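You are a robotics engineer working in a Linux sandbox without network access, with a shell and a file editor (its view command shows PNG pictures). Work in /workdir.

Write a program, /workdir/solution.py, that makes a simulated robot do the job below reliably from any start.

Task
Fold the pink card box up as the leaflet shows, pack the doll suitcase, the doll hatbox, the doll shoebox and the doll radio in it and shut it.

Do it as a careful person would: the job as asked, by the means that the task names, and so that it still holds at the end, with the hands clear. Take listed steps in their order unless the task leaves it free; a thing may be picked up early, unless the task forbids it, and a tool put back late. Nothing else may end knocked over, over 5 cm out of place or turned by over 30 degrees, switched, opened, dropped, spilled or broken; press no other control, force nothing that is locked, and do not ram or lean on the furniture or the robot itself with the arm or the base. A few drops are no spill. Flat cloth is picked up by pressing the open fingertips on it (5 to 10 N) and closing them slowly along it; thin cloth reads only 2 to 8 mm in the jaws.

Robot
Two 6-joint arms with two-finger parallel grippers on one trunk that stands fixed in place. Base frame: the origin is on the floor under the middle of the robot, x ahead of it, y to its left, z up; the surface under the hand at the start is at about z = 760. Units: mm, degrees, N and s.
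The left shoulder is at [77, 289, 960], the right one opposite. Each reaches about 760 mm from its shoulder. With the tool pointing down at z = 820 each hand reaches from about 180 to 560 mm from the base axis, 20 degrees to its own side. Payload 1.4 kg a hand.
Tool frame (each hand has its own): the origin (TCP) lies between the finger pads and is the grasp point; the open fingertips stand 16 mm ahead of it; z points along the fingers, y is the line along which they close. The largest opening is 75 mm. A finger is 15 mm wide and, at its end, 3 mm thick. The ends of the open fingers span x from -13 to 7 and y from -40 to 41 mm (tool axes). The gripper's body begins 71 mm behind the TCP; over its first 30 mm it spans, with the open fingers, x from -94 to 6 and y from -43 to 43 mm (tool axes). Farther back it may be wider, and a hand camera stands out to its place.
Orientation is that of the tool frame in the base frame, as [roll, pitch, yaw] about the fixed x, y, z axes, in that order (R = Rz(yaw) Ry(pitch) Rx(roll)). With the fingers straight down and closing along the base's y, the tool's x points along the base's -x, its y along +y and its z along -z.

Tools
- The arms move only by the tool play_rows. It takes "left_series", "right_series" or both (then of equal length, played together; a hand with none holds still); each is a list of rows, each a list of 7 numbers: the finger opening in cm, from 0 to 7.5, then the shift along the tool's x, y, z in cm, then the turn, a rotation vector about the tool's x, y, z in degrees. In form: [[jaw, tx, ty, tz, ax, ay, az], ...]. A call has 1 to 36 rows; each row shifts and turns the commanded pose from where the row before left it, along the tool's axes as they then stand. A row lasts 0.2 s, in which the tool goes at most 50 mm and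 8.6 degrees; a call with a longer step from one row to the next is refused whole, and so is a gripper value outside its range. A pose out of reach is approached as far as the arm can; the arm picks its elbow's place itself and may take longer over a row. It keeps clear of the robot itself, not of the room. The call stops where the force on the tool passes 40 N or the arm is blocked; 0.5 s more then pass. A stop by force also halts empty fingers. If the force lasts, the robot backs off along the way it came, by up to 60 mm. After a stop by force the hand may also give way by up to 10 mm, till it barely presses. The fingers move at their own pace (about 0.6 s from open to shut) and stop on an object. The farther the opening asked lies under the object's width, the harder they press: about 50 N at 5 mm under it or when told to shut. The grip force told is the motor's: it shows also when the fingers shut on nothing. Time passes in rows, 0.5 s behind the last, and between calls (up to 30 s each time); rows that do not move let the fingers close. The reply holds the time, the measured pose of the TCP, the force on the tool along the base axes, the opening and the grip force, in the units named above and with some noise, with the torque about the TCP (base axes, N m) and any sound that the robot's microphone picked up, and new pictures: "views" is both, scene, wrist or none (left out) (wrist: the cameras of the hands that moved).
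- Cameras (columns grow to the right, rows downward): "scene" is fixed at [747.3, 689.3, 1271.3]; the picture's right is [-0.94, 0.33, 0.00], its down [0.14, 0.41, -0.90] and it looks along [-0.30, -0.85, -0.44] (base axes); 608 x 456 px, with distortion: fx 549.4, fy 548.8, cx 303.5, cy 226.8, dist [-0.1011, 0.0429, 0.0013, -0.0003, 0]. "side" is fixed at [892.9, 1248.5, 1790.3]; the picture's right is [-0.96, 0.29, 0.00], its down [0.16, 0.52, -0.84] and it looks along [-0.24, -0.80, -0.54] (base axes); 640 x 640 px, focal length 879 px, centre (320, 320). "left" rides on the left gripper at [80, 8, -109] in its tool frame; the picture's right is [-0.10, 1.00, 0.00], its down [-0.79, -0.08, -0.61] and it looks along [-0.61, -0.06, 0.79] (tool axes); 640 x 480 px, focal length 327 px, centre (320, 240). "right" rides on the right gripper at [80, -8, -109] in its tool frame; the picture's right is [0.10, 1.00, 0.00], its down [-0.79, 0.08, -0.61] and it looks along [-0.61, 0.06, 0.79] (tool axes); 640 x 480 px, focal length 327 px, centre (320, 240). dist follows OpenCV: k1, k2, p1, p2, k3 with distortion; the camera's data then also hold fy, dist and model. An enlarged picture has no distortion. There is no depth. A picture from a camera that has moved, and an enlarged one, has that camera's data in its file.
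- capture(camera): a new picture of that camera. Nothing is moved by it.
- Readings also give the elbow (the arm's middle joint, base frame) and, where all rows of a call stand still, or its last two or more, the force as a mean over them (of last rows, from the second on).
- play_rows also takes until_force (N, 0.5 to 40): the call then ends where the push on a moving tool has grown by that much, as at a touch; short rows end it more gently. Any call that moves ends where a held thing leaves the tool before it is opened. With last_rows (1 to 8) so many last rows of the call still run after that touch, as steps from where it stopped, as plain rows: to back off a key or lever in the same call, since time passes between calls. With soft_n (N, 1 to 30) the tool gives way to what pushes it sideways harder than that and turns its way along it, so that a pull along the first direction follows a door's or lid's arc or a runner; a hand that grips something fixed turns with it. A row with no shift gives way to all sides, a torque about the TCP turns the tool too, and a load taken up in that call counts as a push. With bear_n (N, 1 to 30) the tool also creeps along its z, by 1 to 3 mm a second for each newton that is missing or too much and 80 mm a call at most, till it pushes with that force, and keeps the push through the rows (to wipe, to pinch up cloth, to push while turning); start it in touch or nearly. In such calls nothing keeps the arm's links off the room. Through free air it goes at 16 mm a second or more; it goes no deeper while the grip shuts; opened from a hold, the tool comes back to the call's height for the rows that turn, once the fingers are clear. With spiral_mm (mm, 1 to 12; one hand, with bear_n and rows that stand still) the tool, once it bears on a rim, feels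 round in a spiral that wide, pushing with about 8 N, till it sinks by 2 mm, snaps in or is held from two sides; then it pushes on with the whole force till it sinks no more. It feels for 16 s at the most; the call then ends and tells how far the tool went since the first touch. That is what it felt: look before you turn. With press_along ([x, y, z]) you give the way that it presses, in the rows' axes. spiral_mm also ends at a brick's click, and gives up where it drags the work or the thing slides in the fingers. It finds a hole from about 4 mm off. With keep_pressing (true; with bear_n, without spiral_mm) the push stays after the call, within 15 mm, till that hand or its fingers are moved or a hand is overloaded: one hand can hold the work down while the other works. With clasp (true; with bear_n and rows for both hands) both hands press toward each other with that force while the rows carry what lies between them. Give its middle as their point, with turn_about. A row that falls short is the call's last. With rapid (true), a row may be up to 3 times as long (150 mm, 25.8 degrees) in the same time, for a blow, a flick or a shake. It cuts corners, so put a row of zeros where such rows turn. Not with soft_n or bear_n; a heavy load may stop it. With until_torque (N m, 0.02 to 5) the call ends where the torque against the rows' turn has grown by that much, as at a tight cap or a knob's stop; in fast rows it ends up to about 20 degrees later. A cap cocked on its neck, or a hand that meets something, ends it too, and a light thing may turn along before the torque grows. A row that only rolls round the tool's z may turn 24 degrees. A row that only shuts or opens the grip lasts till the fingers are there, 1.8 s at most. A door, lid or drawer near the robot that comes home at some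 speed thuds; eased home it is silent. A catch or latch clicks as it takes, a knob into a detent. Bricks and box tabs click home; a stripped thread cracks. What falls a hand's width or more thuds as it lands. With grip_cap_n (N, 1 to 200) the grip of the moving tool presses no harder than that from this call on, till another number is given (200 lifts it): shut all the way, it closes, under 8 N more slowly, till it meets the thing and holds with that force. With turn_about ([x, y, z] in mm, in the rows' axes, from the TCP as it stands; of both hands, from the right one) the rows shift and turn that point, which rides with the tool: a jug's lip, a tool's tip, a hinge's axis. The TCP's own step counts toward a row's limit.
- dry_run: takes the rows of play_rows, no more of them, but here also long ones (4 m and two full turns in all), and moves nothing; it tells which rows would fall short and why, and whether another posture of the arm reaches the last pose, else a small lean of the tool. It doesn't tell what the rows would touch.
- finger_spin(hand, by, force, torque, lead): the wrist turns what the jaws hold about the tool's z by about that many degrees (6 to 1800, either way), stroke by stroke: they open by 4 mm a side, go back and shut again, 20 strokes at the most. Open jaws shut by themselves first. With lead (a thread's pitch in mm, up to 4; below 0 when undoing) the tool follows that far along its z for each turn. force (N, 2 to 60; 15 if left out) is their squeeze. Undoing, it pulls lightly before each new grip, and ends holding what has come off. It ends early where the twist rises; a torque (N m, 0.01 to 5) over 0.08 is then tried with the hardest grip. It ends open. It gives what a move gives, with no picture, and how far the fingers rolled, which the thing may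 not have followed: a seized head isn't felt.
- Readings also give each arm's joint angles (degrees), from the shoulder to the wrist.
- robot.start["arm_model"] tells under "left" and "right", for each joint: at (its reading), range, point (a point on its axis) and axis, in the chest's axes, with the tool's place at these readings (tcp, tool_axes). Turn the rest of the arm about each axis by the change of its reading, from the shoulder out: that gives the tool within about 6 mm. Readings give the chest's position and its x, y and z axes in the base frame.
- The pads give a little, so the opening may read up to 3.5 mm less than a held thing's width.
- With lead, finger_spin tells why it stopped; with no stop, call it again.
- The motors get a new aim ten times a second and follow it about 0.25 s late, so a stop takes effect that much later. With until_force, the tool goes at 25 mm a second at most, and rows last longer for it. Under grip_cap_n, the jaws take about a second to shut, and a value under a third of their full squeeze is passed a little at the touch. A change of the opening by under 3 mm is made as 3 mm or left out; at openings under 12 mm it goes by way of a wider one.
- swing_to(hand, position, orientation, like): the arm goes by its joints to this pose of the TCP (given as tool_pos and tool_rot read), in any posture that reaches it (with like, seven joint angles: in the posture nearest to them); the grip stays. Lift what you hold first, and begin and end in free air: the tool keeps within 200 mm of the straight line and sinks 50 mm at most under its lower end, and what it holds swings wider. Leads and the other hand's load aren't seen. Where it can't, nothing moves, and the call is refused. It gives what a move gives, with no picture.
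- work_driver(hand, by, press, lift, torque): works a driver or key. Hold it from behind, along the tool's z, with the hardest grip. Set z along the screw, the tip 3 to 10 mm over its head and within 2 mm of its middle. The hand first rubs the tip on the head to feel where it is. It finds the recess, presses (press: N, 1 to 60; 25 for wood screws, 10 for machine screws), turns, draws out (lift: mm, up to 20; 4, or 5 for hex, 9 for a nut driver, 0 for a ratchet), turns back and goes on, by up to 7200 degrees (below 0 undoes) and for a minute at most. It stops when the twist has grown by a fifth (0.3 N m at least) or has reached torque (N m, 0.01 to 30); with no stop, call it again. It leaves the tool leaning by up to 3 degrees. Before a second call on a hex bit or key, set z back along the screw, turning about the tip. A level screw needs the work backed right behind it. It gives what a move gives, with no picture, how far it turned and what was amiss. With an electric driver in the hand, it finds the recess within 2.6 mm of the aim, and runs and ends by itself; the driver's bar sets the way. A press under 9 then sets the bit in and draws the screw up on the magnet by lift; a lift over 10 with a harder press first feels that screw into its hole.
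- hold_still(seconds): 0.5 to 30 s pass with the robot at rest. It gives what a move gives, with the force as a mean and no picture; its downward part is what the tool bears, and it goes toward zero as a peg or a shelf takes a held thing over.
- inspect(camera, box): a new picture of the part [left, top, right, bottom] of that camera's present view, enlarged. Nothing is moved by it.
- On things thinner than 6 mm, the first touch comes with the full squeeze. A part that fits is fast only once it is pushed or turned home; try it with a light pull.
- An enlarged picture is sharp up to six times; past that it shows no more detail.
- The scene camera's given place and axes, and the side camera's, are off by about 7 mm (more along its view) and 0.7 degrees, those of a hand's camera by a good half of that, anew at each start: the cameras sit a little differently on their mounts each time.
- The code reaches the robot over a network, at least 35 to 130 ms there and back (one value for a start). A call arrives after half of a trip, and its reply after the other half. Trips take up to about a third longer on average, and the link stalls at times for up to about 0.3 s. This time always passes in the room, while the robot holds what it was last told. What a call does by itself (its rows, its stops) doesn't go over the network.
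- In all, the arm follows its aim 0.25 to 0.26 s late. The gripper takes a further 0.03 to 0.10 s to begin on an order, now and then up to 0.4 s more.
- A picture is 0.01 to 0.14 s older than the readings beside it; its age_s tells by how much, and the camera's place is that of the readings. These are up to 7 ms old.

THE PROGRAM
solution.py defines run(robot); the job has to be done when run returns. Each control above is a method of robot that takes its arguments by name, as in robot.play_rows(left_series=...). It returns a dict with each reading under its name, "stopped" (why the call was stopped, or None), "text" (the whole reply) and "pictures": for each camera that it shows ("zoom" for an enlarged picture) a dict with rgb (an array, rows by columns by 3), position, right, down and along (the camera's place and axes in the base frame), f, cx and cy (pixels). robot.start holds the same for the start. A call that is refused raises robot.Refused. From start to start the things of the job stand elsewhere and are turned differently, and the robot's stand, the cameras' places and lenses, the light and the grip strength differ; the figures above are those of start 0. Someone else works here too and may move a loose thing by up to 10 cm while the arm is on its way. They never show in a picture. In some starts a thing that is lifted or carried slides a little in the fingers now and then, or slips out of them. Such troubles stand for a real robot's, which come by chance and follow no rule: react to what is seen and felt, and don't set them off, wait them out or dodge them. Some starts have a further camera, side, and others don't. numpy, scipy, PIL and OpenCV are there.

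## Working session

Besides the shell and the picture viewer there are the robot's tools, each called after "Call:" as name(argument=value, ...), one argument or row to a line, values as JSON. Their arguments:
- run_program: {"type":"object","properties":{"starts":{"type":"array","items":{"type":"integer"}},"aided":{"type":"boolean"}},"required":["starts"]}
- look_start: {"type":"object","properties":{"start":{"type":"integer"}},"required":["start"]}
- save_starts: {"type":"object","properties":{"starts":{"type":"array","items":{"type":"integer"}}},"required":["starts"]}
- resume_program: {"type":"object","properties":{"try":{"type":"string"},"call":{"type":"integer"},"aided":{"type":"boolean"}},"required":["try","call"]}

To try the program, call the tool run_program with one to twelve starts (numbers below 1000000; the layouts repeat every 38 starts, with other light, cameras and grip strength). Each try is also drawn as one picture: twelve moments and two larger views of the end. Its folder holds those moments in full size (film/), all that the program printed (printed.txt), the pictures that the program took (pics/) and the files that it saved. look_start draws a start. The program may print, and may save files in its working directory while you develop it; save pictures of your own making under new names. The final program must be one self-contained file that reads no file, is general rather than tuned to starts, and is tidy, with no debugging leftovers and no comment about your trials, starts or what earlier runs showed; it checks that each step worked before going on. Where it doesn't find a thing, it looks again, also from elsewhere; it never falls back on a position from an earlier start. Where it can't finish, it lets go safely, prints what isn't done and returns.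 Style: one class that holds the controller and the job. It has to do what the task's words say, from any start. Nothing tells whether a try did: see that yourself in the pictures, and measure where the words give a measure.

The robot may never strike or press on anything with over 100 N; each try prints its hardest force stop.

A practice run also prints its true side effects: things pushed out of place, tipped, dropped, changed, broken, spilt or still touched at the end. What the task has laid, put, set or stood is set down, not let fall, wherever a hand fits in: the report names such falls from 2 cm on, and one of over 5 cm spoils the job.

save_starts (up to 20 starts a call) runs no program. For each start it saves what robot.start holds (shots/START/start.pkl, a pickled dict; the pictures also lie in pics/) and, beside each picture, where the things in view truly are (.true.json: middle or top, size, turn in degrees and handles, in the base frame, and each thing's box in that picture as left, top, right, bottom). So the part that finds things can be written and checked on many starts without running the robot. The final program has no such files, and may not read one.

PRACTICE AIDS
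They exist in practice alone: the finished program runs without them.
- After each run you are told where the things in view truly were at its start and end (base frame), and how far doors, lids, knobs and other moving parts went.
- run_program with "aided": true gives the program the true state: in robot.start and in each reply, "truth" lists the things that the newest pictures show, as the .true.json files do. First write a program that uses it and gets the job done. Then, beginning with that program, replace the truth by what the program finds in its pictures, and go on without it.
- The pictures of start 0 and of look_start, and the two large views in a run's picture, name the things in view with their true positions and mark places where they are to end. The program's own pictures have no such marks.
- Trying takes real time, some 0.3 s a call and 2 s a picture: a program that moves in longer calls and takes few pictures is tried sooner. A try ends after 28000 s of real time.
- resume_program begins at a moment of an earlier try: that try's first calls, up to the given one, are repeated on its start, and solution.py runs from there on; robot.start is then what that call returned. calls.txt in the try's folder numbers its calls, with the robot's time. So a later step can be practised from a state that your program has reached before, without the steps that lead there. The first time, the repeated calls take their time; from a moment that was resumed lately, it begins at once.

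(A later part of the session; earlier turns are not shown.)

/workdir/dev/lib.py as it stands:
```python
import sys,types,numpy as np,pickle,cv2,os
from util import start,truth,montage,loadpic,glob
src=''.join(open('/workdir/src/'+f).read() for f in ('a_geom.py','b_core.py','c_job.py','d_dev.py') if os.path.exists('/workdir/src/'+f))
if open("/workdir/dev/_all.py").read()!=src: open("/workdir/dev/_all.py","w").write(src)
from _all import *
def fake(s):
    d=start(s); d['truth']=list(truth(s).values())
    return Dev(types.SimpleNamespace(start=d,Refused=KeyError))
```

View /workdir/m1.png

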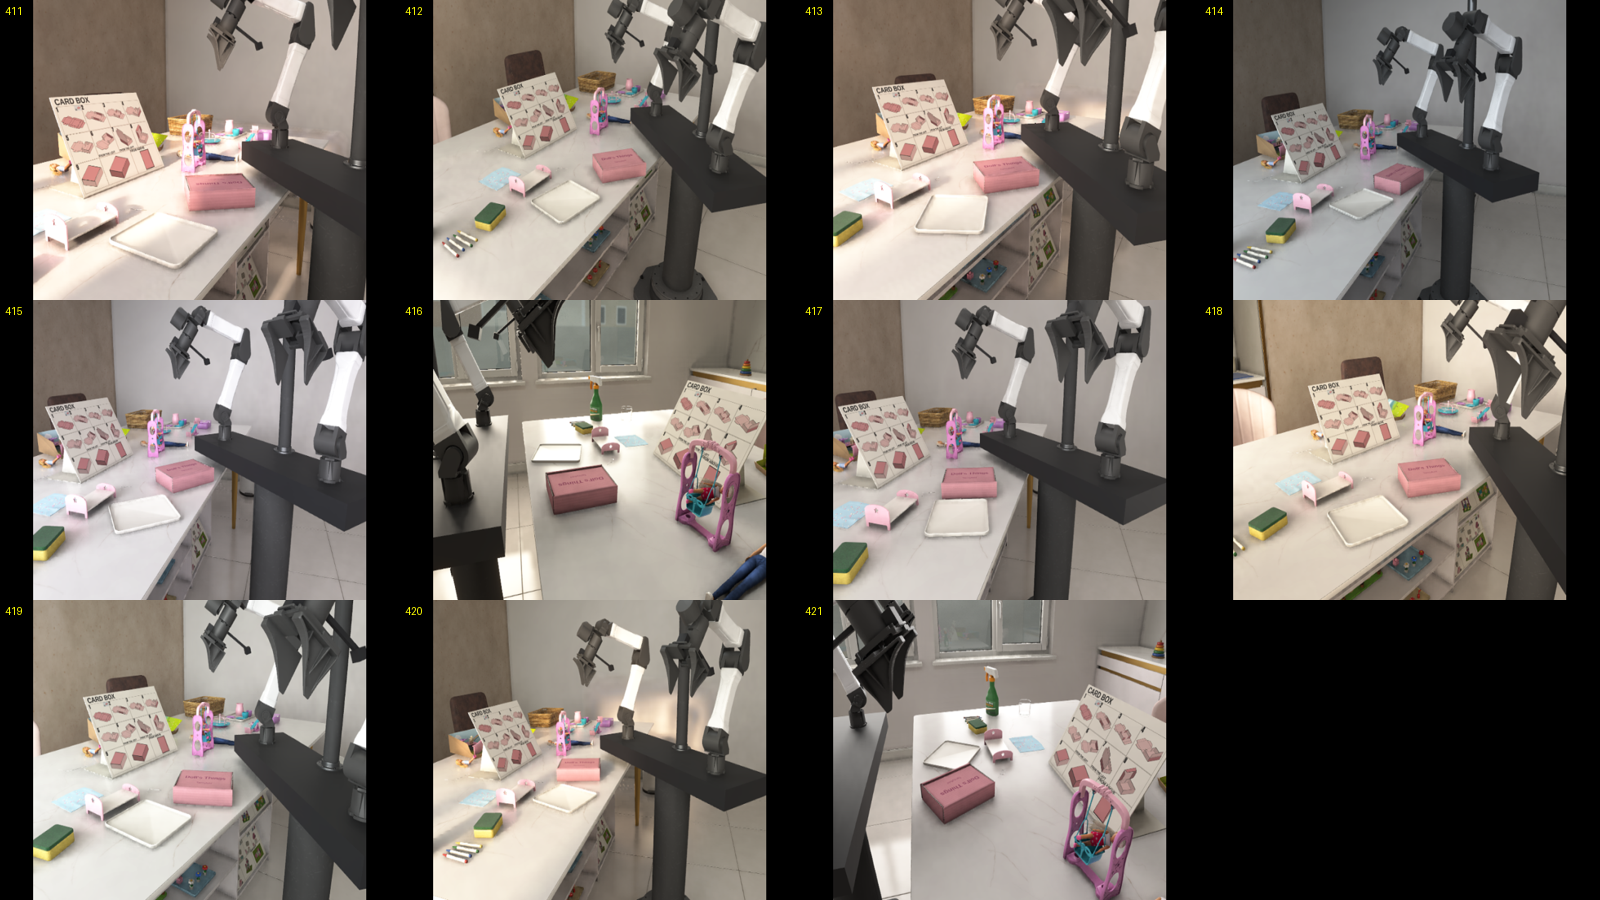

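View /workdir/runs/094_start413/film.png

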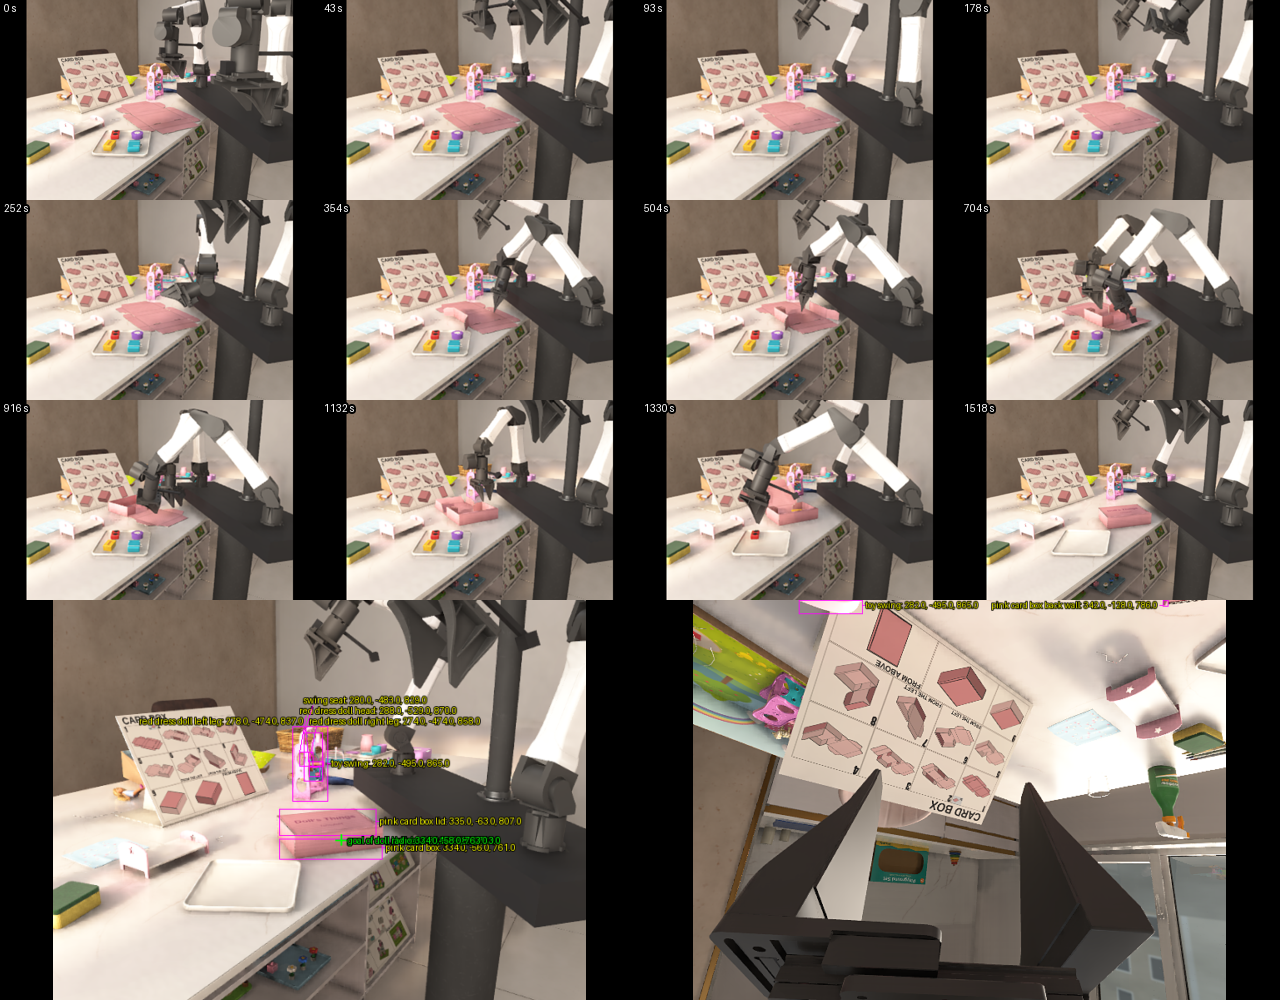

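```bash
cd /workdir; cmp solution.py dev/final_094.py && echo same; wc -l solution.py; ls runs | tail -15; ls runs/094_start413; cat runs/094_start413/printed.txt | head -50; ls runs/094_start413/pics | head -60
```

```text
same
2593 solution.py
091_start409
091_start410
092_start402
093_start402
094_start411
094_start412
094_start413
094_start414
094_start415
094_start416
094_start417
094_start418
094_start419
094_start420
094_start421
calls.txt
film
film.png
pics
printed.txt
solution.py
the suitcase has moved
the box is folded, packed and shut
000_left.json
000_left.png
000_right.json
000_right.png
000_scene.json
000_scene.png
000_side.json
000_side.png
012_right.json
012_right.png
015_right.json
015_right.png
019_right.json
019_right.png
022_right.json
022_right.png
026_right.json
026_right.png
032_right.json
032_right.png
036_right.json
036_right.png
043_left.json
043_left.png
046_left.json
046_left.png
052_left.json
052_left.png
056_left.json
056_left.png
059_left.json
059_left.png
065_left.json
065_left.png
069_left.json
069_left.png
073_scene.json
073_scene.png
074_side.json
074_side.png
083_right.json
083_right.png
084_zoom.json
084_zoom.png
085_zoom.json
085_zoom.png
086_zoom.json
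086_zoom.png
087_zoom.json
087_zoom.png
088_zoom.json
088_zoom.png
089_zoom.json
089_zoom.png
090_zoom.json
090_zoom.png
093_right.json
093_right.png
094_zoom.json
094_zoom.png
```

```bash
cd /workdir; grep -n "wire" solution.py; cat dev/tie.py
```

```text
855:    def find_wires(self, pictures):
865:    def map_room(self, pictures, wires):
885:        heights = np.maximum(grown(heights * (card == 0), 4, -4) * grown(heights > 0, 4, -6, 2), 12 * grown(wires, 4)) * (card == 0)
1319:        self.map_room(pictures, self.find_wires(tile for name in self.outlooks(3) for tile in self.tiles(name)))
from lib import *
import sys
for f in sorted(sum((glob.glob(f'/workdir/runs/{r}*_start*') for r in sys.argv[1:]),[])):
    last=None; o=[]; first=None
    for a in sorted(glob.glob(f+'/at*.pkl'),key=lambda a:int(a.split('at')[-1][:-4])):
        d=pickle.load(open(a,'rb')); tr=d['tr']
        ties={n:t for n,t in tr.items() if 'tie' in n}
        if first is None and '' in tr: first=tr['']
        for n,t in ties.items():
            p=np.r_[t['centre'],t['yaw']]
            if last is None or abs(p-last).max()>4:
                o.append(f"{a.split('/')[-1][:-4]} {p.round()}"+(f" box {((p[:3]-first['centre'])@about(Z,first['yaw'])).round()}" if last is None else ''))
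                last=p
    print(f.split('/')[-1],*o)
print(sorted(set(n for n in tr if n not in TRUE.values())))
```

```bash
cd /workdir; sed -n 740,960p solution.py
```

```text
        image = cv2.GaussianBlur(picture['rgb'].astype(np.float32), (0, 0), .6)
        if name not in self.white:
            self.white[name] = white_of(image)
        return dict(picture, name=name, image=np.float32(image / self.white[name]), told=told_camera(picture),
                    joints={hand: self.reading(hand) for hand in SIDE},
                    openings={hand: self.opening(hand) for hand in SIDE})

    def arm_mask(self, picture, x):
        """The pixels that the arms may cover."""
        axes, eye = self.camera(picture, x)
        mask = np.zeros(picture['rgb'].shape[:2], np.uint8)
        for hand in SIDE:
            q, opening = picture['joints'][hand], picture['openings'][hand]
            place, tool = self.tool(hand, q, x)
            own = hand == picture['name']
            for side in (1, -1):
                seen = (finger_points(side, opening) @ tool.T + place - eye) @ axes
                for piece in np.concatenate([seen[:-1], seen[1:]], 1):
                    if piece[:, 2].min() > 10:
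                        cv2.fillConvexPoly(mask, cv2.convexHull(np.int32(project(picture, piece))), 1)
            centres, radii = self.arm_balls(hand, q, opening)
            for centre, radius in zip((centres - eye) @ axes, radii):
                if radius > 0 and centre[2] > 2 * radius and not (own and radius > 15):
                    cv2.circle(mask, np.int32(project(picture, centre)).tolist(),
                               int(1.3 * radius * picture['f'] / centre[2]), 1, -1)
        return cv2.dilate(mask, np.ones((9, 9), np.uint8))

    def view(self, picture):
        """A picture with its camera in the base frame, the pixels that the arms leave free and those of the card."""
        (axes, eye), (box, origin) = self.camera(picture, self.x), self.box_frame()
        view = SimpleNamespace(picture=picture, image=picture['image'], axes=box @ axes, eye=origin + box @ eye,
                               free=self.arm_mask(picture, self.x) == 0)
        return varied(view, card=grown(silhouette(view, card_points(self.shape()) @ box.T + origin, CARD[:, 0]), 3))

    def card_cover(self, views, pose, angles):
        return cover(views, in_room(np.array([pose]), card_points(panel_frames(angles)))[0], CARD[:, 0])

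    def find_box(self, pictures):
        """Finds the box anywhere on the table. Gives its likeliest pose, the likeliest that is turned the other
        way round, and the area of card that bears them out."""
        views = [self.view(picture) for picture in pictures]
        masks = [card_colour(view.image) for view in views]
        votes = ndimage.gaussian_filter(matches(views, masks) ** 2, 12)
        spot, angles = GROUND[np.unravel_index(votes.argmax(), votes.shape)], self.angles()
        views = [weighed(view, 2 * mask - 1, spot, 4) for view, mask in zip(views, masks)]
        starts = [np.r_[(spot - about(Z, yaw) @ card_points(self.shape()).mean(0))[:2], yaw] for yaw in range(0, 360, 30)]
        fits = [climb(lambda pose: self.card_cover(views, pose, angles), start, [24, 24, 12], 1) for start in starts]
        fits = sorted((climb(lambda pose: self.card_cover(views, pose, angles), pose, [6, 6, 3], 2) for _, pose in fits),
                      key=lambda fit: -fit[0])
        area, best = fits[0]
        return [best] + [pose for _, pose in fits if cos(pose[2] - best[2]) < 0][:1], area

    def settle(self, poses, pictures):
        """Studies pictures with the box near each of some poses in turn, and keeps the estimate that fits them best,
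        if it fits several of each hand's."""
        trials = []
        for job in map(self.supposing, poses):
            job.forget(BOX, [15, 15, 2])
            order = sorted(pictures, key=lambda picture: (picture['name'] in FIXED, job.card_shown(picture)), reverse=True)
            scores = [job.study(picture, 3) for picture in order]
            scores = [score or job.study(picture, 3) for score, picture in zip(scores, order)]
            trials.append((sum(scores), job, [picture['name'] for score, picture in zip(scores, order) if score > 60]))
        _, job, fitted = max(trials, key=lambda trial: trial[0])
        if min(map(fitted.count, SIDE)) < 3:
            return False
        self.x, self.P = job.x, job.P
        return True

    def find_items(self, names, pictures):
        """Finds items by their colours and sizes, and tells whether all are there. Things that lie together are preferred."""
        views, scores = [self.view(picture) for picture in pictures], {}
        for name in names:
            votes = matches(views, [grown(tint(view.image, ITEMS[name][1], view.card), 3, -3) > 0 for view in views])
            scores[name] = ndimage.gaussian_filter(votes, 2) - 2 * ndimage.gaussian_filter(votes, 9)
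        company = sum(grown(score.clip(0), 28) for score in scores.values())
        company *= self.table is None or self.field[..., 5] > 0
        spots = {name: GROUND[np.unravel_index((score * company).argmax(), score.shape)] for name, score in scores.items()}
        return all([self.fit_item(name, views, np.r_[spot[:2], 0, 4]) for name, spot in spots.items()])

    def screened(self, view, place):
        """The pixels of a view that show panels nearer than a place of the base frame."""
        (turns, shifts), (axes, origin) = self.shape(), self.box_frame()
        sides = ((((np.array([view.eye, place]) - origin) @ axes)[:, None] - shifts) * turns[:, :, 2]).sum(-1)
        nearer = (sides.prod(0) < 0)[CARD[:, 0].astype(int)]
        return silhouette(view, in_room(self.x[None, BOX], card_points((turns, shifts))[nearer])[0], CARD[nearer, 0])

    def fit_item(self, name, views, pose, reach=45):
        """Fits an item to its colour and to the edges of its top near a pose, and tells whether it is there."""
        middle, shown = np.r_[pose[:2], TABLE + pose[3] + 9], []
        around = middle + reach * np.array([[cos(a), sin(a), z] for a in range(0, 360, 30) for z in (-.3, .3)])
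        for view in views:
            strength = grown(tint(view.image, ITEMS[name][1], view.card) * silhouette(view, around, 0 * around[:, 0]), -1, 1)
            coloured = strength > .55 * grown(strength, -1).max()
            blobs = cv2.findContours(np.uint8(grown(coloured, 6)), cv2.RETR_EXTERNAL, cv2.CHAIN_APPROX_SIMPLE)[0]
            if blobs:
                coloured &= cv2.fillPoly(0 * np.uint8(coloured), [max(blobs, key=cv2.contourArea)], 1) > 0
                filled = cv2.fillConvexPoly(0 * np.uint8(coloured), cv2.convexHull(np.int32(np.argwhere(coloured)[:, ::-1])), 1)
                view = varied(view, free=view.free & ~self.screened(view, middle))
                light = np.log(view.image + 25)
                edges = np.minimum(np.linalg.norm(grown(light, 1) - grown(light, -1), axis=2), .2) * view.free
                edges = cv2.GaussianBlur(edges, (0, 0), view.picture['f'] / np.linalg.norm(view.eye - middle))
                shown.append(varied(weighed(view, 1.4 * filled - .4, middle, 1), edges=edges))
        if max((view.weights.clip(0).sum() for view in shown), default=0) < 400:
            return False

        def score(place):
            points = item_points(name, np.r_[place, pose[3]])
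            return cover(shown, points, 0 * points[:, 0]) - 3 * np.linalg.norm(place[:2] - pose[:2]) - 150 * abs(sin(place[2] - pose[2])) + \
                sum(5000 * sample(view.edges, project(view.picture, (points[None, 1::2] - view.eye) @ view.axes)).mean() for view in shown)

        start = max((np.r_[pose[:2] + step, 0] for step in product(np.arange(25 - reach, reach - 24, 10), repeat=2)), key=score)
        _, place = max((climb(score, start + yaw * Z, [8, 8, 16], 3) for yaw in pose[2] + np.arange(-45, 91, 45)), key=lambda fit: fit[0])
        self.items[name] = np.r_[place[:2], pose[2] + (name != 'hatbox') * ((place[2] - pose[2] + 90) % 180 - 90), pose[3]]
        return True

    def find_wires(self, pictures):
        """The cells of the ground where many of some enlarged pictures show a thin bright line on an even ground."""
        count = np.zeros((*GROUND.shape[:2], 2))
        for view in map(self.view, pictures):
            light, free = np.log(cv2.GaussianBlur(view.image.mean(2), (0, 0), .7) + 25), view.free & (grown(view.card, 4) == 0)
            ridges, ground = cv2.GaussianBlur(light - grown(light, -3, 3), (0, 0), 1), grown(light, -3, 6, -3)
            lines = free & (ridges > .02 + 1.5 * np.median(ridges)) & (grown(ground, 6) - grown(ground, -6) < .11)
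            count += lookup(view, np.dstack([free, free * grown(lines, 7)]), GROUND + 4 * Z)
        return (count[..., 1] > .35 * count[..., 0] + 1) & (GROUND[..., 0] > BEAM[1, 0])

    def map_room(self, pictures, wires):
        """Finds the bare table top around the flat blank, and how high the things on it may reach."""
        views, blank = [self.view(picture) for picture in pictures], in_room(self.x[None, BOX], card_points(self.shape()))[0]
        layers, marks = [], []
        for view in views:
            light = np.log(cv2.GaussianBlur(view.image, (0, 0), .8) + 25)
            card = grown(view.card * card_colour(view.image), 4)
            busy = (np.linalg.norm(grown(light, 1) - grown(light, -1), axis=2) > .13) | (np.ptp(light, axis=2) > .22)
            layers.append(np.dstack([view.free, view.free * grown(busy & view.free & (card == 0), 9, -9, 2)]))
            grey = light.mean(2)
            seen, mark = np.moveaxis(lookup(view, np.dstack([view.free, grown(grey, 2) - grown(grey, -2)]), GROUND + 2 * Z), -1, 0)
            marks.append(np.ma.array(mark - np.percentile(mark[seen > .99], 30), mask=seen <= .99))
        heights, solid = 0, True
        for z in range(0, 280, 10):
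            count = cv2.GaussianBlur(sum(lookup(view, layer, GROUND + z * Z) for view, layer in zip(views, layers)), (0, 0), 1)
            solid = solid & (count[..., 1] > .7 * count[..., 0] - .3)
            heights = np.where(solid, 1.1 * z + 22, heights)
        card = np.zeros(heights.shape)
        card[cells(blank[:, :2])] = 1
        card = grown(card, 4, -4)
        heights = np.maximum(grown(heights * (card == 0), 4, -4) * grown(heights > 0, 4, -6, 2), 12 * grown(wires, 4)) * (card == 0)
        items = np.min([np.linalg.norm(GROUND[..., :2] - pose[:2], axis=-1) for pose in self.items.values()], 0)
        self.heights = np.min([heights, 12 + 4 * np.maximum(items - 80, 0), np.where(AFAR > 310, 330, 70)], 0)
        self.field = distance_field(self.heights)
        edges = np.ma.median(np.ma.array(marks), 0).filled(1)
        marked = (grown(ndimage.gaussian_filter(edges, .7) > .02, -1, 1) > 0) | (edges > .07)
        patches = ndimage.label(grown(~marked & (grown(card, 3) == 0), -2, 2))[0]
        beside = in_room(self.x[None, BOX], np.array([(x, y, 0) for x in (-180, 180) for y in range(-40, 260, 10)], float))[0]
        bare = np.isin(patches, patches[cells(beside[:, :2])]) & (patches > 0)
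        self.table = inside((bare | (grown(card, 5) > 0)) & (heights == 0))

    def edge_marks(self, picture, x, reach, mask):
        """Finds the card's cut edges near where the estimate x puts them."""
        *found, seen = edge_pixels(picture, *self.camera(picture, x), panel_frames(x[CREASES]), EDGES, mask == 0)
        if not seen.any():
            return None
        k, (flat, at, along, across) = EDGES[seen, 0].astype(int), (part[seen] for part in found)
        steps = np.arange(-reach - 4, reach + 4.01, .5)
        grid = at[:, None] + steps[:, None] * across[:, None]
        colour = sum(sample(picture['image'], grid + j * along[:, None]) for j in (-1, 0, 1)) / 3
        pink = colour[..., 0] - colour[..., 1]
        fall, inside = pink[:, 6:-10] - pink[:, 10:-6], pink[:, 2:-14]
        good = (inside > .14 * colour[:, 2:-14, 0]) & (inside > 14) & \
               (np.minimum(pink[:, 11:-5], pink[:, 13:-3]) < .72 * inside) & (sample(mask, grid)[:, 12:-4] == 0)
        score = np.where(good, fall / np.maximum(inside, 1), 0)
        peak = (score >= np.roll(score, 1, 1)) & (score > np.roll(score, -1, 1)) & (score > .16)
        peak[:, [0, -1]] = False
        weight = np.where(peak, np.minimum(score, .4) * np.exp(-.5 * (steps[8:-8] / (.8 * reach)) ** 2), 0)
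        found, best = weight.max(1) > 0, np.clip(weight.argmax(1), 1, fall.shape[1] - 2)
        a, b, c = (fall[np.arange(len(k)), best + j] for j in (-1, 0, 1))
        offset = steps[8:-8][best] + .5 * np.clip(.5 * (a - c) / np.minimum(a - 2 * b + c, -1e-6), -1, 1)
        return dict(panel=k[found], flat=flat[found], across=across[found], sought=k,
                    pixel=(at + offset[:, None] * across)[found])

    def edge_misses(self, picture, x, marks):
        """How far the estimate x misses the marks, in pixels, and how that changes with x."""
        axes, eye = self.camera(picture, x)
        turns, shifts = panel_frames(x[CREASES])
        k = marks['panel']
        points = apply(turns[k], marks['flat']) + shifts[k]

        def miss(p):
            return ((project(picture, (p - eye) @ axes) - marks['pixel']) * marks['across']).sum(1)

        misses = miss(points)
        slope = np.stack([miss(points + .01 * e) - misses for e in (X, Y, Z)], 1) / .01
        by_camera = -np.c_[slope, np.radians(np.cross(points - eye, slope))]
        name = picture['name']
        free = np.r_[BOX, ARM[name], PLAY] if name in SIDE else np.r_[BOX, FIXED[name]]
        J = np.zeros((len(k), len(x)))
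        for i in free:
            moved_axes, moved_eye = self.camera(picture, x + .01 * (np.arange(len(x)) == i))
            change = moved_axes @ axes.T
            J[:, i] = by_camera @ np.r_[moved_eye - eye, np.degrees(change[[2, 0, 1], [1, 2, 0]])] / .01
        for j, (_, point, axis, *_) in enumerate(PANELS.values()):
            swing = np.cross(turns[j] @ axis, points - turns[j] @ point - shifts[j])
            J[:, CREASES[j]] = np.radians((slope * swing).sum(1)) * CARRIED[k, j]
        return misses, J

    def fit(self, picture, x, reaches, mask):
        """Fits the estimate to a picture, beginning at x. Gives a score, the estimate, its information and the marks."""
        known = np.linalg.inv(self.P)
        for reach in reaches:
            marks = self.edge_marks(picture, x, reach, mask)
            if marks is None or len(marks['panel']) < 8:
                return -np.inf, x, known, None
            misses, J = self.edge_misses(picture, x, marks)
            for scale in np.maximum(.6, reach / np.array([3, 5, 7, 9])):
                weight = .25 / (1 + (misses / scale) ** 2) ** 2 / scale ** 2
                information = known + J.T * weight @ J
                step = -np.linalg.solve(information, J.T @ (weight * misses) + known @ (x - self.x))
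                x, misses = x + step, misses + J @ step
        marks['misses'] = misses
        return np.exp(-misses ** 2).sum() - (x - self.x) @ known @ (x - self.x), x, information, marks

    def guesses(self, picture, mask, count):
```

```bash
cd /workdir; sed -n 1240,1420p solution.py
```

```text
    # ------------------------------------------------------------ looking around

    def lookouts(self, hand, low, high, steep, count=60000):
        """Random joint readings with the fingers between two corners (box frame) and the camera looking down at
        least so steeply; and the camera's axes and place at each."""
        axes = self.leans(70, count)
        places = self.random.uniform(low, high, (count, 3))
        q, room = self.joints(hand, places, axes)
        eyes, axes = places + axes @ MOUNT[hand][1], axes @ MOUNT[hand][0]
        good = (room > 7) & (axes[:, 2, 2] < -sin(steep)) & (q[:, 1] > -40)
        return q[good], axes[good], eyes[good]

    @staticmethod
    def in_sight(axes, eyes, points):
        """For each of a hand camera's poses, which points lie in the part of its picture that the hand leaves free."""
        x, y, z = np.moveaxis((points - eyes[:, None]) @ axes, -1, 0)
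        return (abs(x) < .9 * z) & (y > -.68 * z) & (y < .12 * z)

    def outlooks(self, count):
        """Takes each hand to places high above the table, and then out of the fixed cameras' way. Names the camera
        that is ready each time."""
        ground = np.array([(x, y, z) for x in range(-450, 451, 50) for y in range(-300, 451, 50) for z in (0, 150)], float)
        worth = np.exp(-(ground[:, :2] ** 2).sum(1) / 450 ** 2) * (in_room(self.x[None, BOX], ground)[0, :, 0] > 150)
        for hand in ('right', 'left'):
            self.bring({OTHER[hand]: (PARK, 75)})
            q, axes, eyes = (part[:800] for part in self.lookouts(hand, (-450, -450, 335), (450, 450, 390), 45))
            sight = self.in_sight(axes, eyes, ground) * (self.clearance(hand, q, 75) > 12)[:, None]
            fresh = np.minimum(.2 + 2 * self.in_sight(axes, eyes, card_points(self.shape())).mean(1), 1)
            for _ in range(min(count, len(q))):
                best = (sight @ worth * fresh * np.exp(-np.linalg.norm(q - self.reading(hand), axis=1) / 250)).argmax()
                worth *= 1 - .25 * sight[best]
                fresh *= 1 - np.exp(-((eyes - eyes[best]) ** 2).sum(1) / 90 ** 2)
                self.bring({hand: (q[best], 75)})
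                yield hand
        self.bring({'left': (PARK, 75)})
        yield from self.fixed

    def survey(self, count):
        return [self.shoot(name) for name in self.outlooks(count)]

    def tiles(self, name):
        """Enlarged pictures of what a camera sees of the table around the box."""
        view = self.view(self.shoot(name))
        size, near = np.array(view.free.shape[::-1]) // (3 if name in SIDE else 4), np.linalg.norm(GROUND[..., :2] - self.x[:2], axis=-1) < 400
        near &= (lookup(view, view.free, GROUND) > .99) & (GROUND[..., 0] > BEAM[1, 0])
        corners, counts = np.unique(project(view.picture, (GROUND[near] - view.eye) @ view.axes) // size * size, axis=0, return_counts=True)
        return (self.shoot(name, [*corner, *corner + size]) for corner in corners[counts > 150])

    def calibrate(self, hand, count=4):
        """Looks at the blank from several sides and from near by, so that the estimate learns the arm's errors."""
        q, axes, eyes = self.lookouts(hand, (-170, -140, 70), (170, 140, 150), 35)
        q = q[self.in_sight(axes, eyes, card_points(self.shape())[::5]).mean(1) > .45][:200]
        q = q[self.clearance(hand, q, 75) > 30]
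        apart = np.full(len(q), 1e3) - np.linalg.norm(q - self.reading(hand), axis=1)
        for _ in range(min(count, len(q))):
            best = apart.argmax()
            apart = np.minimum(apart, np.linalg.norm((q - q[best]) * [2, 1.5, 1, 1, 1.5, .6], axis=1))
            self.bring({hand: (q[best], 75)}, margin=25)
            self.study(self.shoot(hand), 2)

    def look_around(self):
        """Finds the blank, the items and what stands around them, and learns the errors of arms and cameras."""
        first = [self.develop(name, picture) for name, picture in self.reply['pictures'].items()]
        self.fixed = {picture['name']: picture for picture in first if picture['name'] in FIXED}
        self.x[BOX] = self.find_box(first)[0][0]
        for hand in SIDE:
            self.travel(hand, [np.r_[self.reading(hand)[0], PARK[1:]]], 75)
        for count in (7, 9):
            pictures = self.survey(count)
            poses, area = self.find_box(pictures)
            if area < 1e5:
                continue
            for hand in SIDE:
                self.study_fingers(hand, pictures)
            if self.settle(poses, pictures) and self.find_items(ITEMS, pictures):
                break
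        else:
            raise GivenUp("the blank or an item isn't to be seen")
        self.home = np.mean([pose[:2] for pose in self.items.values()], 0)
        self.map_room(pictures, self.find_wires(tile for name in self.outlooks(3) for tile in self.tiles(name)))
        for hand in SIDE:
            self.calibrate(hand)
            self.bring({hand: (PARK, 75)})

    def card_shown(self, picture):
        marks = self.edge_marks(picture, self.x, 10, self.arm_mask(picture, self.x))
        return len(marks['sought']) if marks else 0

    def close_up(self, name):
        """An enlarged picture of the box from a fixed camera."""
        picture = self.fixed[name]
        axes, eye = self.camera(picture, self.x)
        pixels, size = project(picture, (card_points(self.shape()) - eye) @ axes), np.array(picture['rgb'].shape[1::-1])
        half = np.minimum(max((np.ptp(pixels, axis=0) / 2 + 35) / [4, 3]) * np.array([4, 3]), size / 2)
        middle = np.clip((pixels.min(0) + pixels.max(0)) / 2, half, size - half)
        return self.shoot(name, [*middle - half, *middle + half])

    def edge_view(self, picture):
        """A view with the card's edges, and the pixels that show neither card nor an item. Glare tells nothing."""
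        view = self.view(picture)
        distance = np.percentile(np.linalg.norm(card_points(self.shape()) - self.camera(picture, self.x)[1], axis=1), 15)
        slack = round(np.clip((3 if picture['name'] in SIDE else 1.6) * picture['f'] / distance, 1, 12))
        card = card_colour(view.image)
        glare = (picture['rgb'][..., 0] > 238) & ~card
        view.free &= grown(glare, 3, -3 - slack) == 0
        for name, pose in self.items.items():
            view.free &= card | (grown(silhouette(view, item_points(name, pose), np.zeros(48)), 3) == 0)
        return varied(weighed(view, 2 * card - 1 + glare, self.box_frame()[1], 4), edges=card_edges(view.image, slack), slack=slack,
                      bare=(view.free & ~glare) * (1 - grown(card, 3 * slack, -2 * slack)))

    def locate(self, views, panels):
        """Takes the pose near the old one at which the views bear out some panels best, and tells how well they do."""
        angles = self.angles()
        poses = np.array([self.x[BOX], climb(lambda pose: self.card_cover(views, pose, angles), self.x[BOX], [16, 16, 8], 3)[1]])
        for spread in (4, 2):
            poses = np.r_[poses, poses.repeat(6 * spread, 0) + self.random.normal(size=(12 * spread, 3)) * [spread, spread, spread / 3]]
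            scores, counts = support(views, poses, np.tile(angles, (len(poses), 1)), panels)
            best = (scores + (8 + .03 * counts[0]) * (np.arange(len(poses)) == 0)).argmax()
            poses = poses[[0, scores.argmax()]]
        if best:
            self.shift_box(poses[1])
            self.doubt(BOX, [4, 4, 1.5])
        return scores[best] / (counts[best] + 20)

    def scan(self, views, names, inertia):
        """Takes the angles of some creases that the views bear out best, if that is by more than the inertia.
        Tells by how much they beat quite different ones."""
        creases, unexplained = [NUMBER[name] for name in names], []
        panels, (least, most), old = CARRIED[:, creases].any(1), SWINGS[creases].T, self.angles()
        reach = np.where([name in ('back', 'lid') for name in names], 30, 360)
        least = np.maximum(least, old[creases] - reach)
        most = np.minimum(np.where([name in self.bent for name in names], most, 30), old[creases] + reach)
        for view in views:
            _, at, _, _, seen = edge_pixels(view.picture, *self.camera(view.picture, self.x), self.shape(), EDGES, view.free)
            taken, at = np.zeros(view.free.shape), at[seen & ~panels[EDGES[:, 0].astype(int)]].astype(int)
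            taken[at[:, 1], at[:, 0]] = 1
            unexplained.append(varied(view, free=view.free & (grown(taken, view.slack + 2) == 0)))
        tried, scores = np.zeros((0, len(NAMES))), np.zeros(0)
        for spread in (0, 7, 3) if len(names) > 1 else (0,):
            if spread:
                angles = tried[np.argsort(-scores)[:20]].repeat(15, 0)
                angles[:, creases] = np.clip(angles[:, creases] + self.random.normal(0, spread, (300, len(names))), least, most)
            else:
                shares = np.array(list(product(np.linspace(0, 1, (60, 24, 10)[len(names) - 1]), repeat=len(names))))
                angles = np.tile(old, (len(shares) + 1, 1))
                angles[1:, creases] = least + shares * (most - least)
            tried = np.r_[tried, angles]
            scores = np.r_[scores, support(unexplained, np.tile(self.x[BOX], (len(angles), 1)), angles, panels)[0]]
        best = (scores + inertia * np.exp(-((tried - old) ** 2).sum(1) / 12 ** 2) + (np.arange(len(tried)) == 0)).argmax()
        if best:
            self.forget(CREASES[creases], 4)
        self.x[CREASES] = tried[best]
        return scores[best] - scores[abs(tried - tried[best]).max(1) > 20].max(initial=-99)

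    def update(self, pictures, names, others):
        """Fits the box's pose and the named creases to pictures, and other creases that clearly differ. Tells how
        well the pictures bear out the whole, and which creases are in doubt or come as a surprise."""
        views, creases, old = [self.edge_view(picture) for picture in pictures], [NUMBER[name] for name in names], self.angles()
        self.doubt(BOX, [1, 1, .4])
        self.doubt(CREASES[[NUMBER[name] for name in others]], 1)
        self.forget(CREASES[creases], 4)
        self.locate(views, ~CARRIED[:, creases].any(1))
        if len(names) > 1:
            self.scan(views, names, 2)
        margins = {name: self.scan(views, [name], 2 if {*names} & {*carriers(name)} else 7) for name in NAMES if name in (*names, *others)}
        quality = self.locate(views, CARRIED[:, 0] | True)
        for picture in pictures:
            self.study(picture)
        doubtful = [name for name, k in zip(names, CREASES[creases]) if margins[name] < 5 or self.P[k, k] > 2 ** 2]
        return quality, doubtful or [name for name in others if name not in names and abs(self.angles() - old)[NUMBER[name]] > 20][:2]

    def idle_hands(self):
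        """The hands that press on nothing."""
        return [hand for hand in SIDE if np.linalg.norm(self.force[hand]) < 3]

    def snapshots(self):
        """Pictures from the fixed cameras and the idle hands."""
        return [self.close_up(name) for name in self.fixed] + [self.shoot(hand) for hand in self.idle_hands()]

    def vantage(self, names, pictures):
        """A picture from a new place, where a free hand sees best how some creases stand."""
```

View /workdir/runs/094_start413/pics/000_side.png

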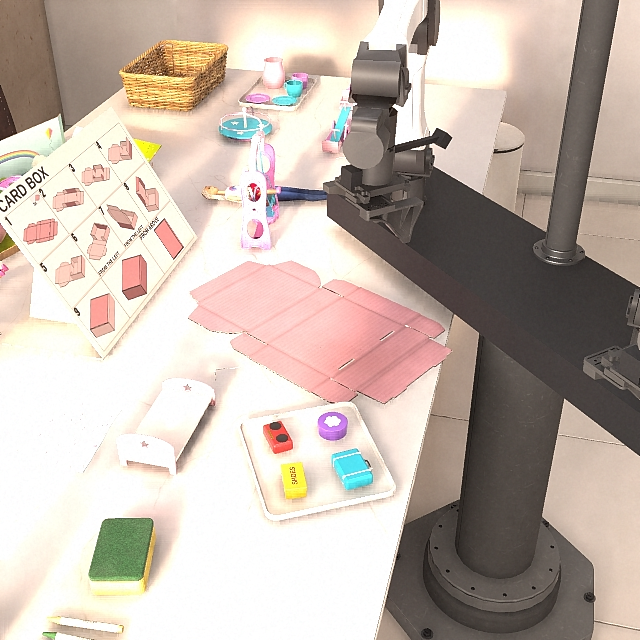

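```bash
cd /workdir; ls dev | head -100; cat dev/lib.py; cat src/d_dev.py; cat src/mk.sh; ls src
```

```text
_all.py
a_geom_old13.py
a_geom_old14.py
a_geom_old15.py
a_geom_old16.py
a_geom_old17.py
ang.py
b_core_old1.py
b_core_old11.py
b_core_old12.py
b_core_old13.py
b_core_old14.py
b_core_old15.py
b_core_old16.py
b_core_old17.py
b_core_old5.py
base0.py
base1.py
c_job_old.py
c_job_old10.py
c_job_old11.py
c_job_old12.py
c_job_old13.py
c_job_old14.py
c_job_old15.py
c_job_old16.py
c_job_old17.py
c_job_old2.py
c_job_old3.py
c_job_old4.py
c_job_old5.py
c_job_old6.py
c_job_old9.py
cal_009_start25.pkl
cal_009_start34.pkl
ch1.py
ch2.py
ch3.py
ch4.py
d_dev_old1.py
e1.py
e2.py
e3.py
e4.py
ed.py
edge.py
ev.py
f.sh
final_091.py
final_094.py
foldcal.py
foldcal2.py
kin.py
lg.py
lib.py
lk.py
lv.py
lv2.py
m2.py
m3.py
maps
maps.py
mem.py
mis.py
mkmaps.py
mkmaps2.py
mont.py
mosaic.png
o.txt
o1.py
o2.py
o3.py
o4.py
off.py
off_old.py
offall.sh
offsum.py
old18
old19
old20
p1.py
p2.py
p3.py
p4.py
pins.py
pk.py
qa.py
qe.py
qs.py
real
rg.py
rg_run.py
sh.sh
sp.py
spe.py
st.py
st.sh
st2.py
st3.py
sv.py
import sys,types,numpy as np,pickle,cv2,os
from util import start,truth,montage,loadpic,glob
src=''.join(open('/workdir/src/'+f).read() for f in ('a_geom.py','b_core.py','c_job.py','d_dev.py') if os.path.exists('/workdir/src/'+f))
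if open("/workdir/dev/_all.py").read()!=src: open("/workdir/dev/_all.py","w").write(src)
from _all import *
def fake(s):
    d=start(s); d['truth']=list(truth(s).values())
    return Dev(types.SimpleNamespace(start=d,Refused=KeyError))


import pickle, time, os, inspect, traceback
np.set_printoptions(precision=1, suppress=True, linewidth=220)
TRUE = {'front': 'front wall', 'top': 'wall top', 'inner': 'inner wall', 'back': 'back wall', 'lid': 'lid', 'flap': 'lid flap',
        'sideR': 'right side', 'sideL': 'left side', 'earR': 'right front ear', 'earL': 'left front ear',
        'rearR': 'right back ear', 'rearL': 'left back ear', 'wingR': 'right lid wing', 'wingL': 'left lid wing'}
T0 = time.time()


def slim(p):
    return {k: (cv2.imencode('.png', v)[1] if k == 'rgb' else v) for k, v in p.items() if k != 'image'}


class Spy:
    def __init__(self, robot, job):
        self.robot, self.job, self.start, self.Refused = robot, job, robot.start, robot.Refused

    def __getattr__(self, name):
        def call(**k):
            r = getattr(self.robot, name)(**k); j = self.job
            j.calls += 1
            if name != 'dry_run': j.take_truth(r)
            if name == 'play_rows':
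                ex = [l for l in r['text'].split('\n') if l and not l.startswith(('t:', 'left_', 'right_', 'chest', 'stops so far')) and 'joints allow' not in l]
                if ex: j.say('   !!', j.calls, [e[:130] for e in ex], loud=False)
            return r
        return call


class Dev(BoxJob):
    record, quiet = True, True

    def __init__(self, robot):
        self.tr, self.calls, self.looks, self.shown = {}, 0, 0, {}
        super().__init__(Spy(robot, self))
        self.take_truth(robot.start)

    def say(self, *a, loud=False):
        with open('log.txt', 'a') as f: print(*a, file=f)
        if loud or not self.quiet: print(*a)

    def trace(self, *a):
        self.say('     ', *a)

    def take_truth(self, reply):
        self.fresh = {t['name'].replace('pink card box', '').strip(): t for t in reply.get('truth', [])}
        self.tr.update(self.fresh)

    def ta(self):
        out = []
        for n, m in TRUE.items():
            if m in self.tr and abs(self.tr[m]['now'] - self.shown.get(n, 0)) > .9:
                self.shown[n] = self.tr[m]['now']; out.append(f"{n}={self.shown[n]:.0f}")
        if '' in self.tr and abs(self.tb() - self.shown.get('box', 0)).max() > 1.5:
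            self.shown['box'] = self.tb(); out.append(f'box {self.tb()}')
        return ' '.join(out)

    def tb(self):
        t = self.tr['']; return np.array([*t['centre'][:2], t['yaw']])

    def true_angles(self):
        return np.array([self.tr[TRUE[n]]['now'] if TRUE.get(n) in self.tr else self.angle(n) for n in NAMES])

    def status(self, hand, tag='', tip=(0, 0, 15)):
        p, R = self.tool(hand); g, G = self.tool(hand, self.goal[hand])
        F = self.box_frame()[0].T @ np.array(self.reply[hand + '_contact_force'])
        self.say(f'{self.calls:3d} {tag} tip', p + R @ tip, 'err', p + R @ tip - g - G @ tip, 'F', F, 'w', self.opening(hand), self.ta(), f"t={self.reply['t']:.0f}/{time.time() - T0:.0f}")

    def follow(self, hand, places, axes=None, jaws=None, forces=0., tip=(0, 0, 15), step=4):
        who = inspect.stack()[1].function
        try: super().follow(hand, places, axes, jaws, forces, tip, step)
        finally: self.status(hand, hand[0] + ' ' + who, tip)

    def choose(self, moves):
        t = time.time(); r = super().choose(moves); h, m, q, hold = r
        if inspect.stack()[1].function != 'can':
            self.say('   chose', h, 'q', q[1], f'lean {acos(-m.axes[1][2, 2]):.0f}', 'at', m.places[1], 'hold', hold and (hold.places[1], round(acos(-hold.axes[1][2, 2]))), f'{time.time() - t:.0f}s')
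        return r

    def update(self, pictures, names, others):
        self.looks += 1
        if self.record:
            pickle.dump(dict(x=self.x, P=self.P, names=names, others=others, items=self.items, clicks=self.clicks, bent=self.bent, pics=[slim(p) for p in pictures], true=self.true_angles(), tb=self.tb() if '' in self.tr else None, white=self.white,
                             who=[f.function for f in inspect.stack()[2:4]], calls=self.calls), open(f'look{self.looks:03d}.pkl', 'wb'))
        if not hasattr(self, 'tb0') and '' in self.tr: self.tb0 = self.x[BOX] - self.tb()
        quality, doubtful = super().update(pictures, names, others)
        wrong = [f'{n}:{a:.0f}/{b:.0f}' for n, a, b in zip(NAMES, self.angles(), self.true_angles()) if abs(a - b) > 4 or n in names]
        self.say(f'   look {self.looks} n{len(pictures)} q{100 * quality:.0f}', doubtful or '', 'off', (self.x[BOX] - self.tb() - self.tb0 + 180) % 360 - 180 if '' in self.tr else self.x[BOX], *wrong, self.ta())
        return quality, doubtful

    def fit_item(self, name, views, pose, reach=45):
        ok = super().fit_item(name, views, pose, reach); t = self.tr.get('doll ' + name)
        if t and name in self.items and self.table is not None:
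            self.say('   item', name, ok, self.items[name], 'off', self.items[name][:2] - t['centre'][:2], round((self.items[name][2] - t['yaw'] + 90) % 180 - 90), 'z', t['centre'][2], 'tilt', t.get('tilt'))
            if self.record and len(views) == 1: pickle.dump(dict(x=self.x, P=self.P, pics=[slim(views[0].picture)], white=self.white, name=name, pose=pose, t=t, items=self.items), open(f'spot{self.calls:03d}.pkl', 'wb'))
        return ok

    def settle(self, poses, pictures):
        if self.record:
            pickle.dump(dict(x=self.x, P=self.P, poses=poses, white=self.white, tb=self.tb() if '' in self.tr else None), open('survey.pkl', 'wb'))
            for k, p in enumerate(pictures): pickle.dump(slim(p), open(f'sv{k:02d}.pkl', 'wb'))
        ok = super().settle(poses, pictures)
        if '' in self.tr: self.say('   settled off', ok, (self.x[BOX] - self.tb() + 180) % 360 - 180)
        return ok

    def slide(self, poses, tilt):
        self.say('   slide from', self.x[BOX], 'to', poses[-1], 'tilt', tilt, 'in', len(poses)); super().slide(poses, tilt)

    def advance(self, groups):
        self.save(f'at{self.calls:03d}.pkl')
        if self.reply['t'] > 2900: raise GivenUp('DEV TIME')
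        self.say(f'ADVANCE call {self.calls}', [s.name for s in groups[0]])
        try: super().advance(groups)
        except Trouble as e: self.say('TROUBLE', e); raise

    def save(self, name):
        if not self.record: return
        keep = {k: getattr(self, k) for k in ('x', 'P', 'aim', 'goal', 'jaw', 'items', 'calls', 'tr', 'force', 'hold', 'tb0', 'white', 'clicks', 'looks', 'fallen', 'bent', 'home') if hasattr(self, k)}
        pickle.dump(keep, open(name, 'wb'))
        if not os.path.exists('room.pkl'):
            pickle.dump(dict(heights=np.float16(self.heights), table=np.float32(self.table), fixed={n: slim(p) | dict(rgb=np.zeros(p['rgb'].shape[:2] + (0,))) for n, p in self.fixed.items()}), open('room.pkl', 'wb'))

    def vantage(self, names, pictures):
        self.say('   vantage', names); return super().vantage(names, pictures)

    def load(self, folder, call):
        self.__dict__.update(pickle.load(open(f'{folder}/at{call:03d}.pkl', 'rb'))); self.__dict__.update(pickle.load(open(f'{folder}/room.pkl', 'rb')))
        self.heights = np.float32(self.heights); self.field = distance_field(self.heights); self.take_truth(self.reply); self.look_around = lambda: None

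    def go(self):
        try: self.work()
        except Exception: print(traceback.format_exc()[-900:])
        print(f"t={self.reply['t']:.0f} real {time.time() - T0:.0f} cpu {time.process_time():.0f}")
#!/bin/bash
cd /workdir/src; cat a_geom.py b_core.py $( [ -f c_job.py ] && echo c_job.py ) d_dev.py "$@" > /workdir/solution.py; python -c "import ast;ast.parse(open('/workdir/solution.py').read())"
a_geom.py
b_core.py
c_job.py
d_dev.py
e1.py
e10.py
e11.py
e12.py
e13.py
e14.py
e15.py
e16.py
e17.py
e18.py
e19.py
e2.py
e20.py
e21.py
e22.py
e23.py
e24.py
e25.py
e26.py
e27.py
e28.py
e3.py
e30.py
e4.py
e5.py
e6.py
e7.py
e8.py
e9.py
final.py
mk.sh
```

```bash
cd /workdir; ls runs/094_start413/pics/*zoom.png | wc -l; ls runs/094_start413/pics/*.png | sed 's#.*/##' | head -150 | tr '\n' ' '; cat runs/094_start413/pics/084_zoom.json; sed -n 1,20p runs/094_start413/calls.txt | cut -c1-200; wc -l runs/094_start413/calls.txt
```

```text
160
000_left.png 000_right.png 000_scene.png 000_side.png 012_right.png 015_right.png 019_right.png 022_right.png 026_right.png 032_right.png 036_right.png 043_left.png 046_left.png 052_left.png 056_left.png 059_left.png 065_left.png 069_left.png 073_scene.png 074_side.png 083_right.png 084_zoom.png 085_zoom.png 086_zoom.png 087_zoom.png 088_zoom.png 089_zoom.png 090_zoom.png 093_right.png 094_zoom.png 095_zoom.png 096_zoom.png 097_zoom.png 098_zoom.png 099_zoom.png 1011_zoom.png 1012_zoom.png 1013_left.png 1014_right.png 1024_left.png 1029_left.png 1032_left.png 1046_zoom.png 1047_zoom.png 1048_left.png 1049_right.png 105_right.png 1061_left.png 1067_left.png 106_zoom.png 1070_left.png 107_zoom.png 1084_zoom.png 1085_zoom.png 1086_left.png 1087_right.png 108_zoom.png 109_zoom.png 1101_left.png 1106_zoom.png 1107_zoom.png 1108_left.png 1109_right.png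 110_zoom.png 1115_right.png 1118_right.png 1121_right.png 1129_zoom.png 1130_zoom.png 1131_left.png 1132_right.png 1140_zoom.png 1141_zoom.png 1142_left.png 1143_right.png 1158_zoom.png 1159_zoom.png 1160_right.png 1169_zoom.png 116_left.png 1170_zoom.png 1171_left.png 1176_zoom.png 1177_zoom.png 1178_left.png 117_zoom.png 118_zoom.png 119_zoom.png 120_zoom.png 1211_zoom.png 1213_zoom.png 1214_left.png 1215_right.png 121_zoom.png 1222_zoom.png 1223_zoom.png 1224_left.png 1225_right.png 1228_left.png 1233_zoom.png 1234_zoom.png 1235_left.png 1236_right.png 125_left.png 126_zoom.png 127_zoom.png 128_zoom.png 129_zoom.png 130_zoom.png 133_left.png 134_zoom.png 135_zoom.png 136_zoom.png 137_zoom.png 138_zoom.png 139_zoom.png 145_scene.png 146_zoom.png 147_zoom.png 148_zoom.png 149_zoom.png 150_zoom.png 151_zoom.png 152_zoom.png 153_side.png 154_zoom.png 155_zoom.png 156_zoom.png 157_zoom.png 158_zoom.png 159_zoom.png 160_zoom.png 161_zoom.png 162_zoom.png 165_left.png 169_left.png 175_left.png 181_left.png 186_right.png 190_right.png 193_right.png 197_right.png 205_zoom.png 206_zoom.png 207_left.png 208_right.png 228_zoom.png 229_zoom.png 230_right.png 233_zoom.png {"position": [279.0, -331.0, 1250.4], "right": [-0.6025, -0.7057, -0.3727], "down": [-0.7902, 0.5929, 0.1548], "along": [0.1117, 0.3878, -0.9149], "f": 982.1, "cx": 960.0, "cy": 720.0, "age_s": 0.1}1 1.6 s dry_run
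2 4.2 s play_rows
3 4.3 s dry_run
4 7.0 s play_rows
5 7.2 s dry_run
6 13.3 s play_rows
7 14.0 s dry_run
8 20.4 s play_rows
9 20.4 s capture
10 21.0 s dry_run
11 24.1 s play_rows
12 24.2 s capture
13 24.9 s dry_run
14 27.9 s play_rows
15 27.9 s capture
16 28.5 s dry_run
17 31.4 s play_rows
18 31.5 s capture
19 32.1 s dry_run
20 34.2 s play_rows
1184 runs/094_start413/calls.txt
```

Call:
save_starts(
  starts=[413],
)

```text
shots/413: start.pkl, pics/000_scene.true.json, pics/000_right.true.json, pics/000_left.true.json, pics/000_side.true.json
```

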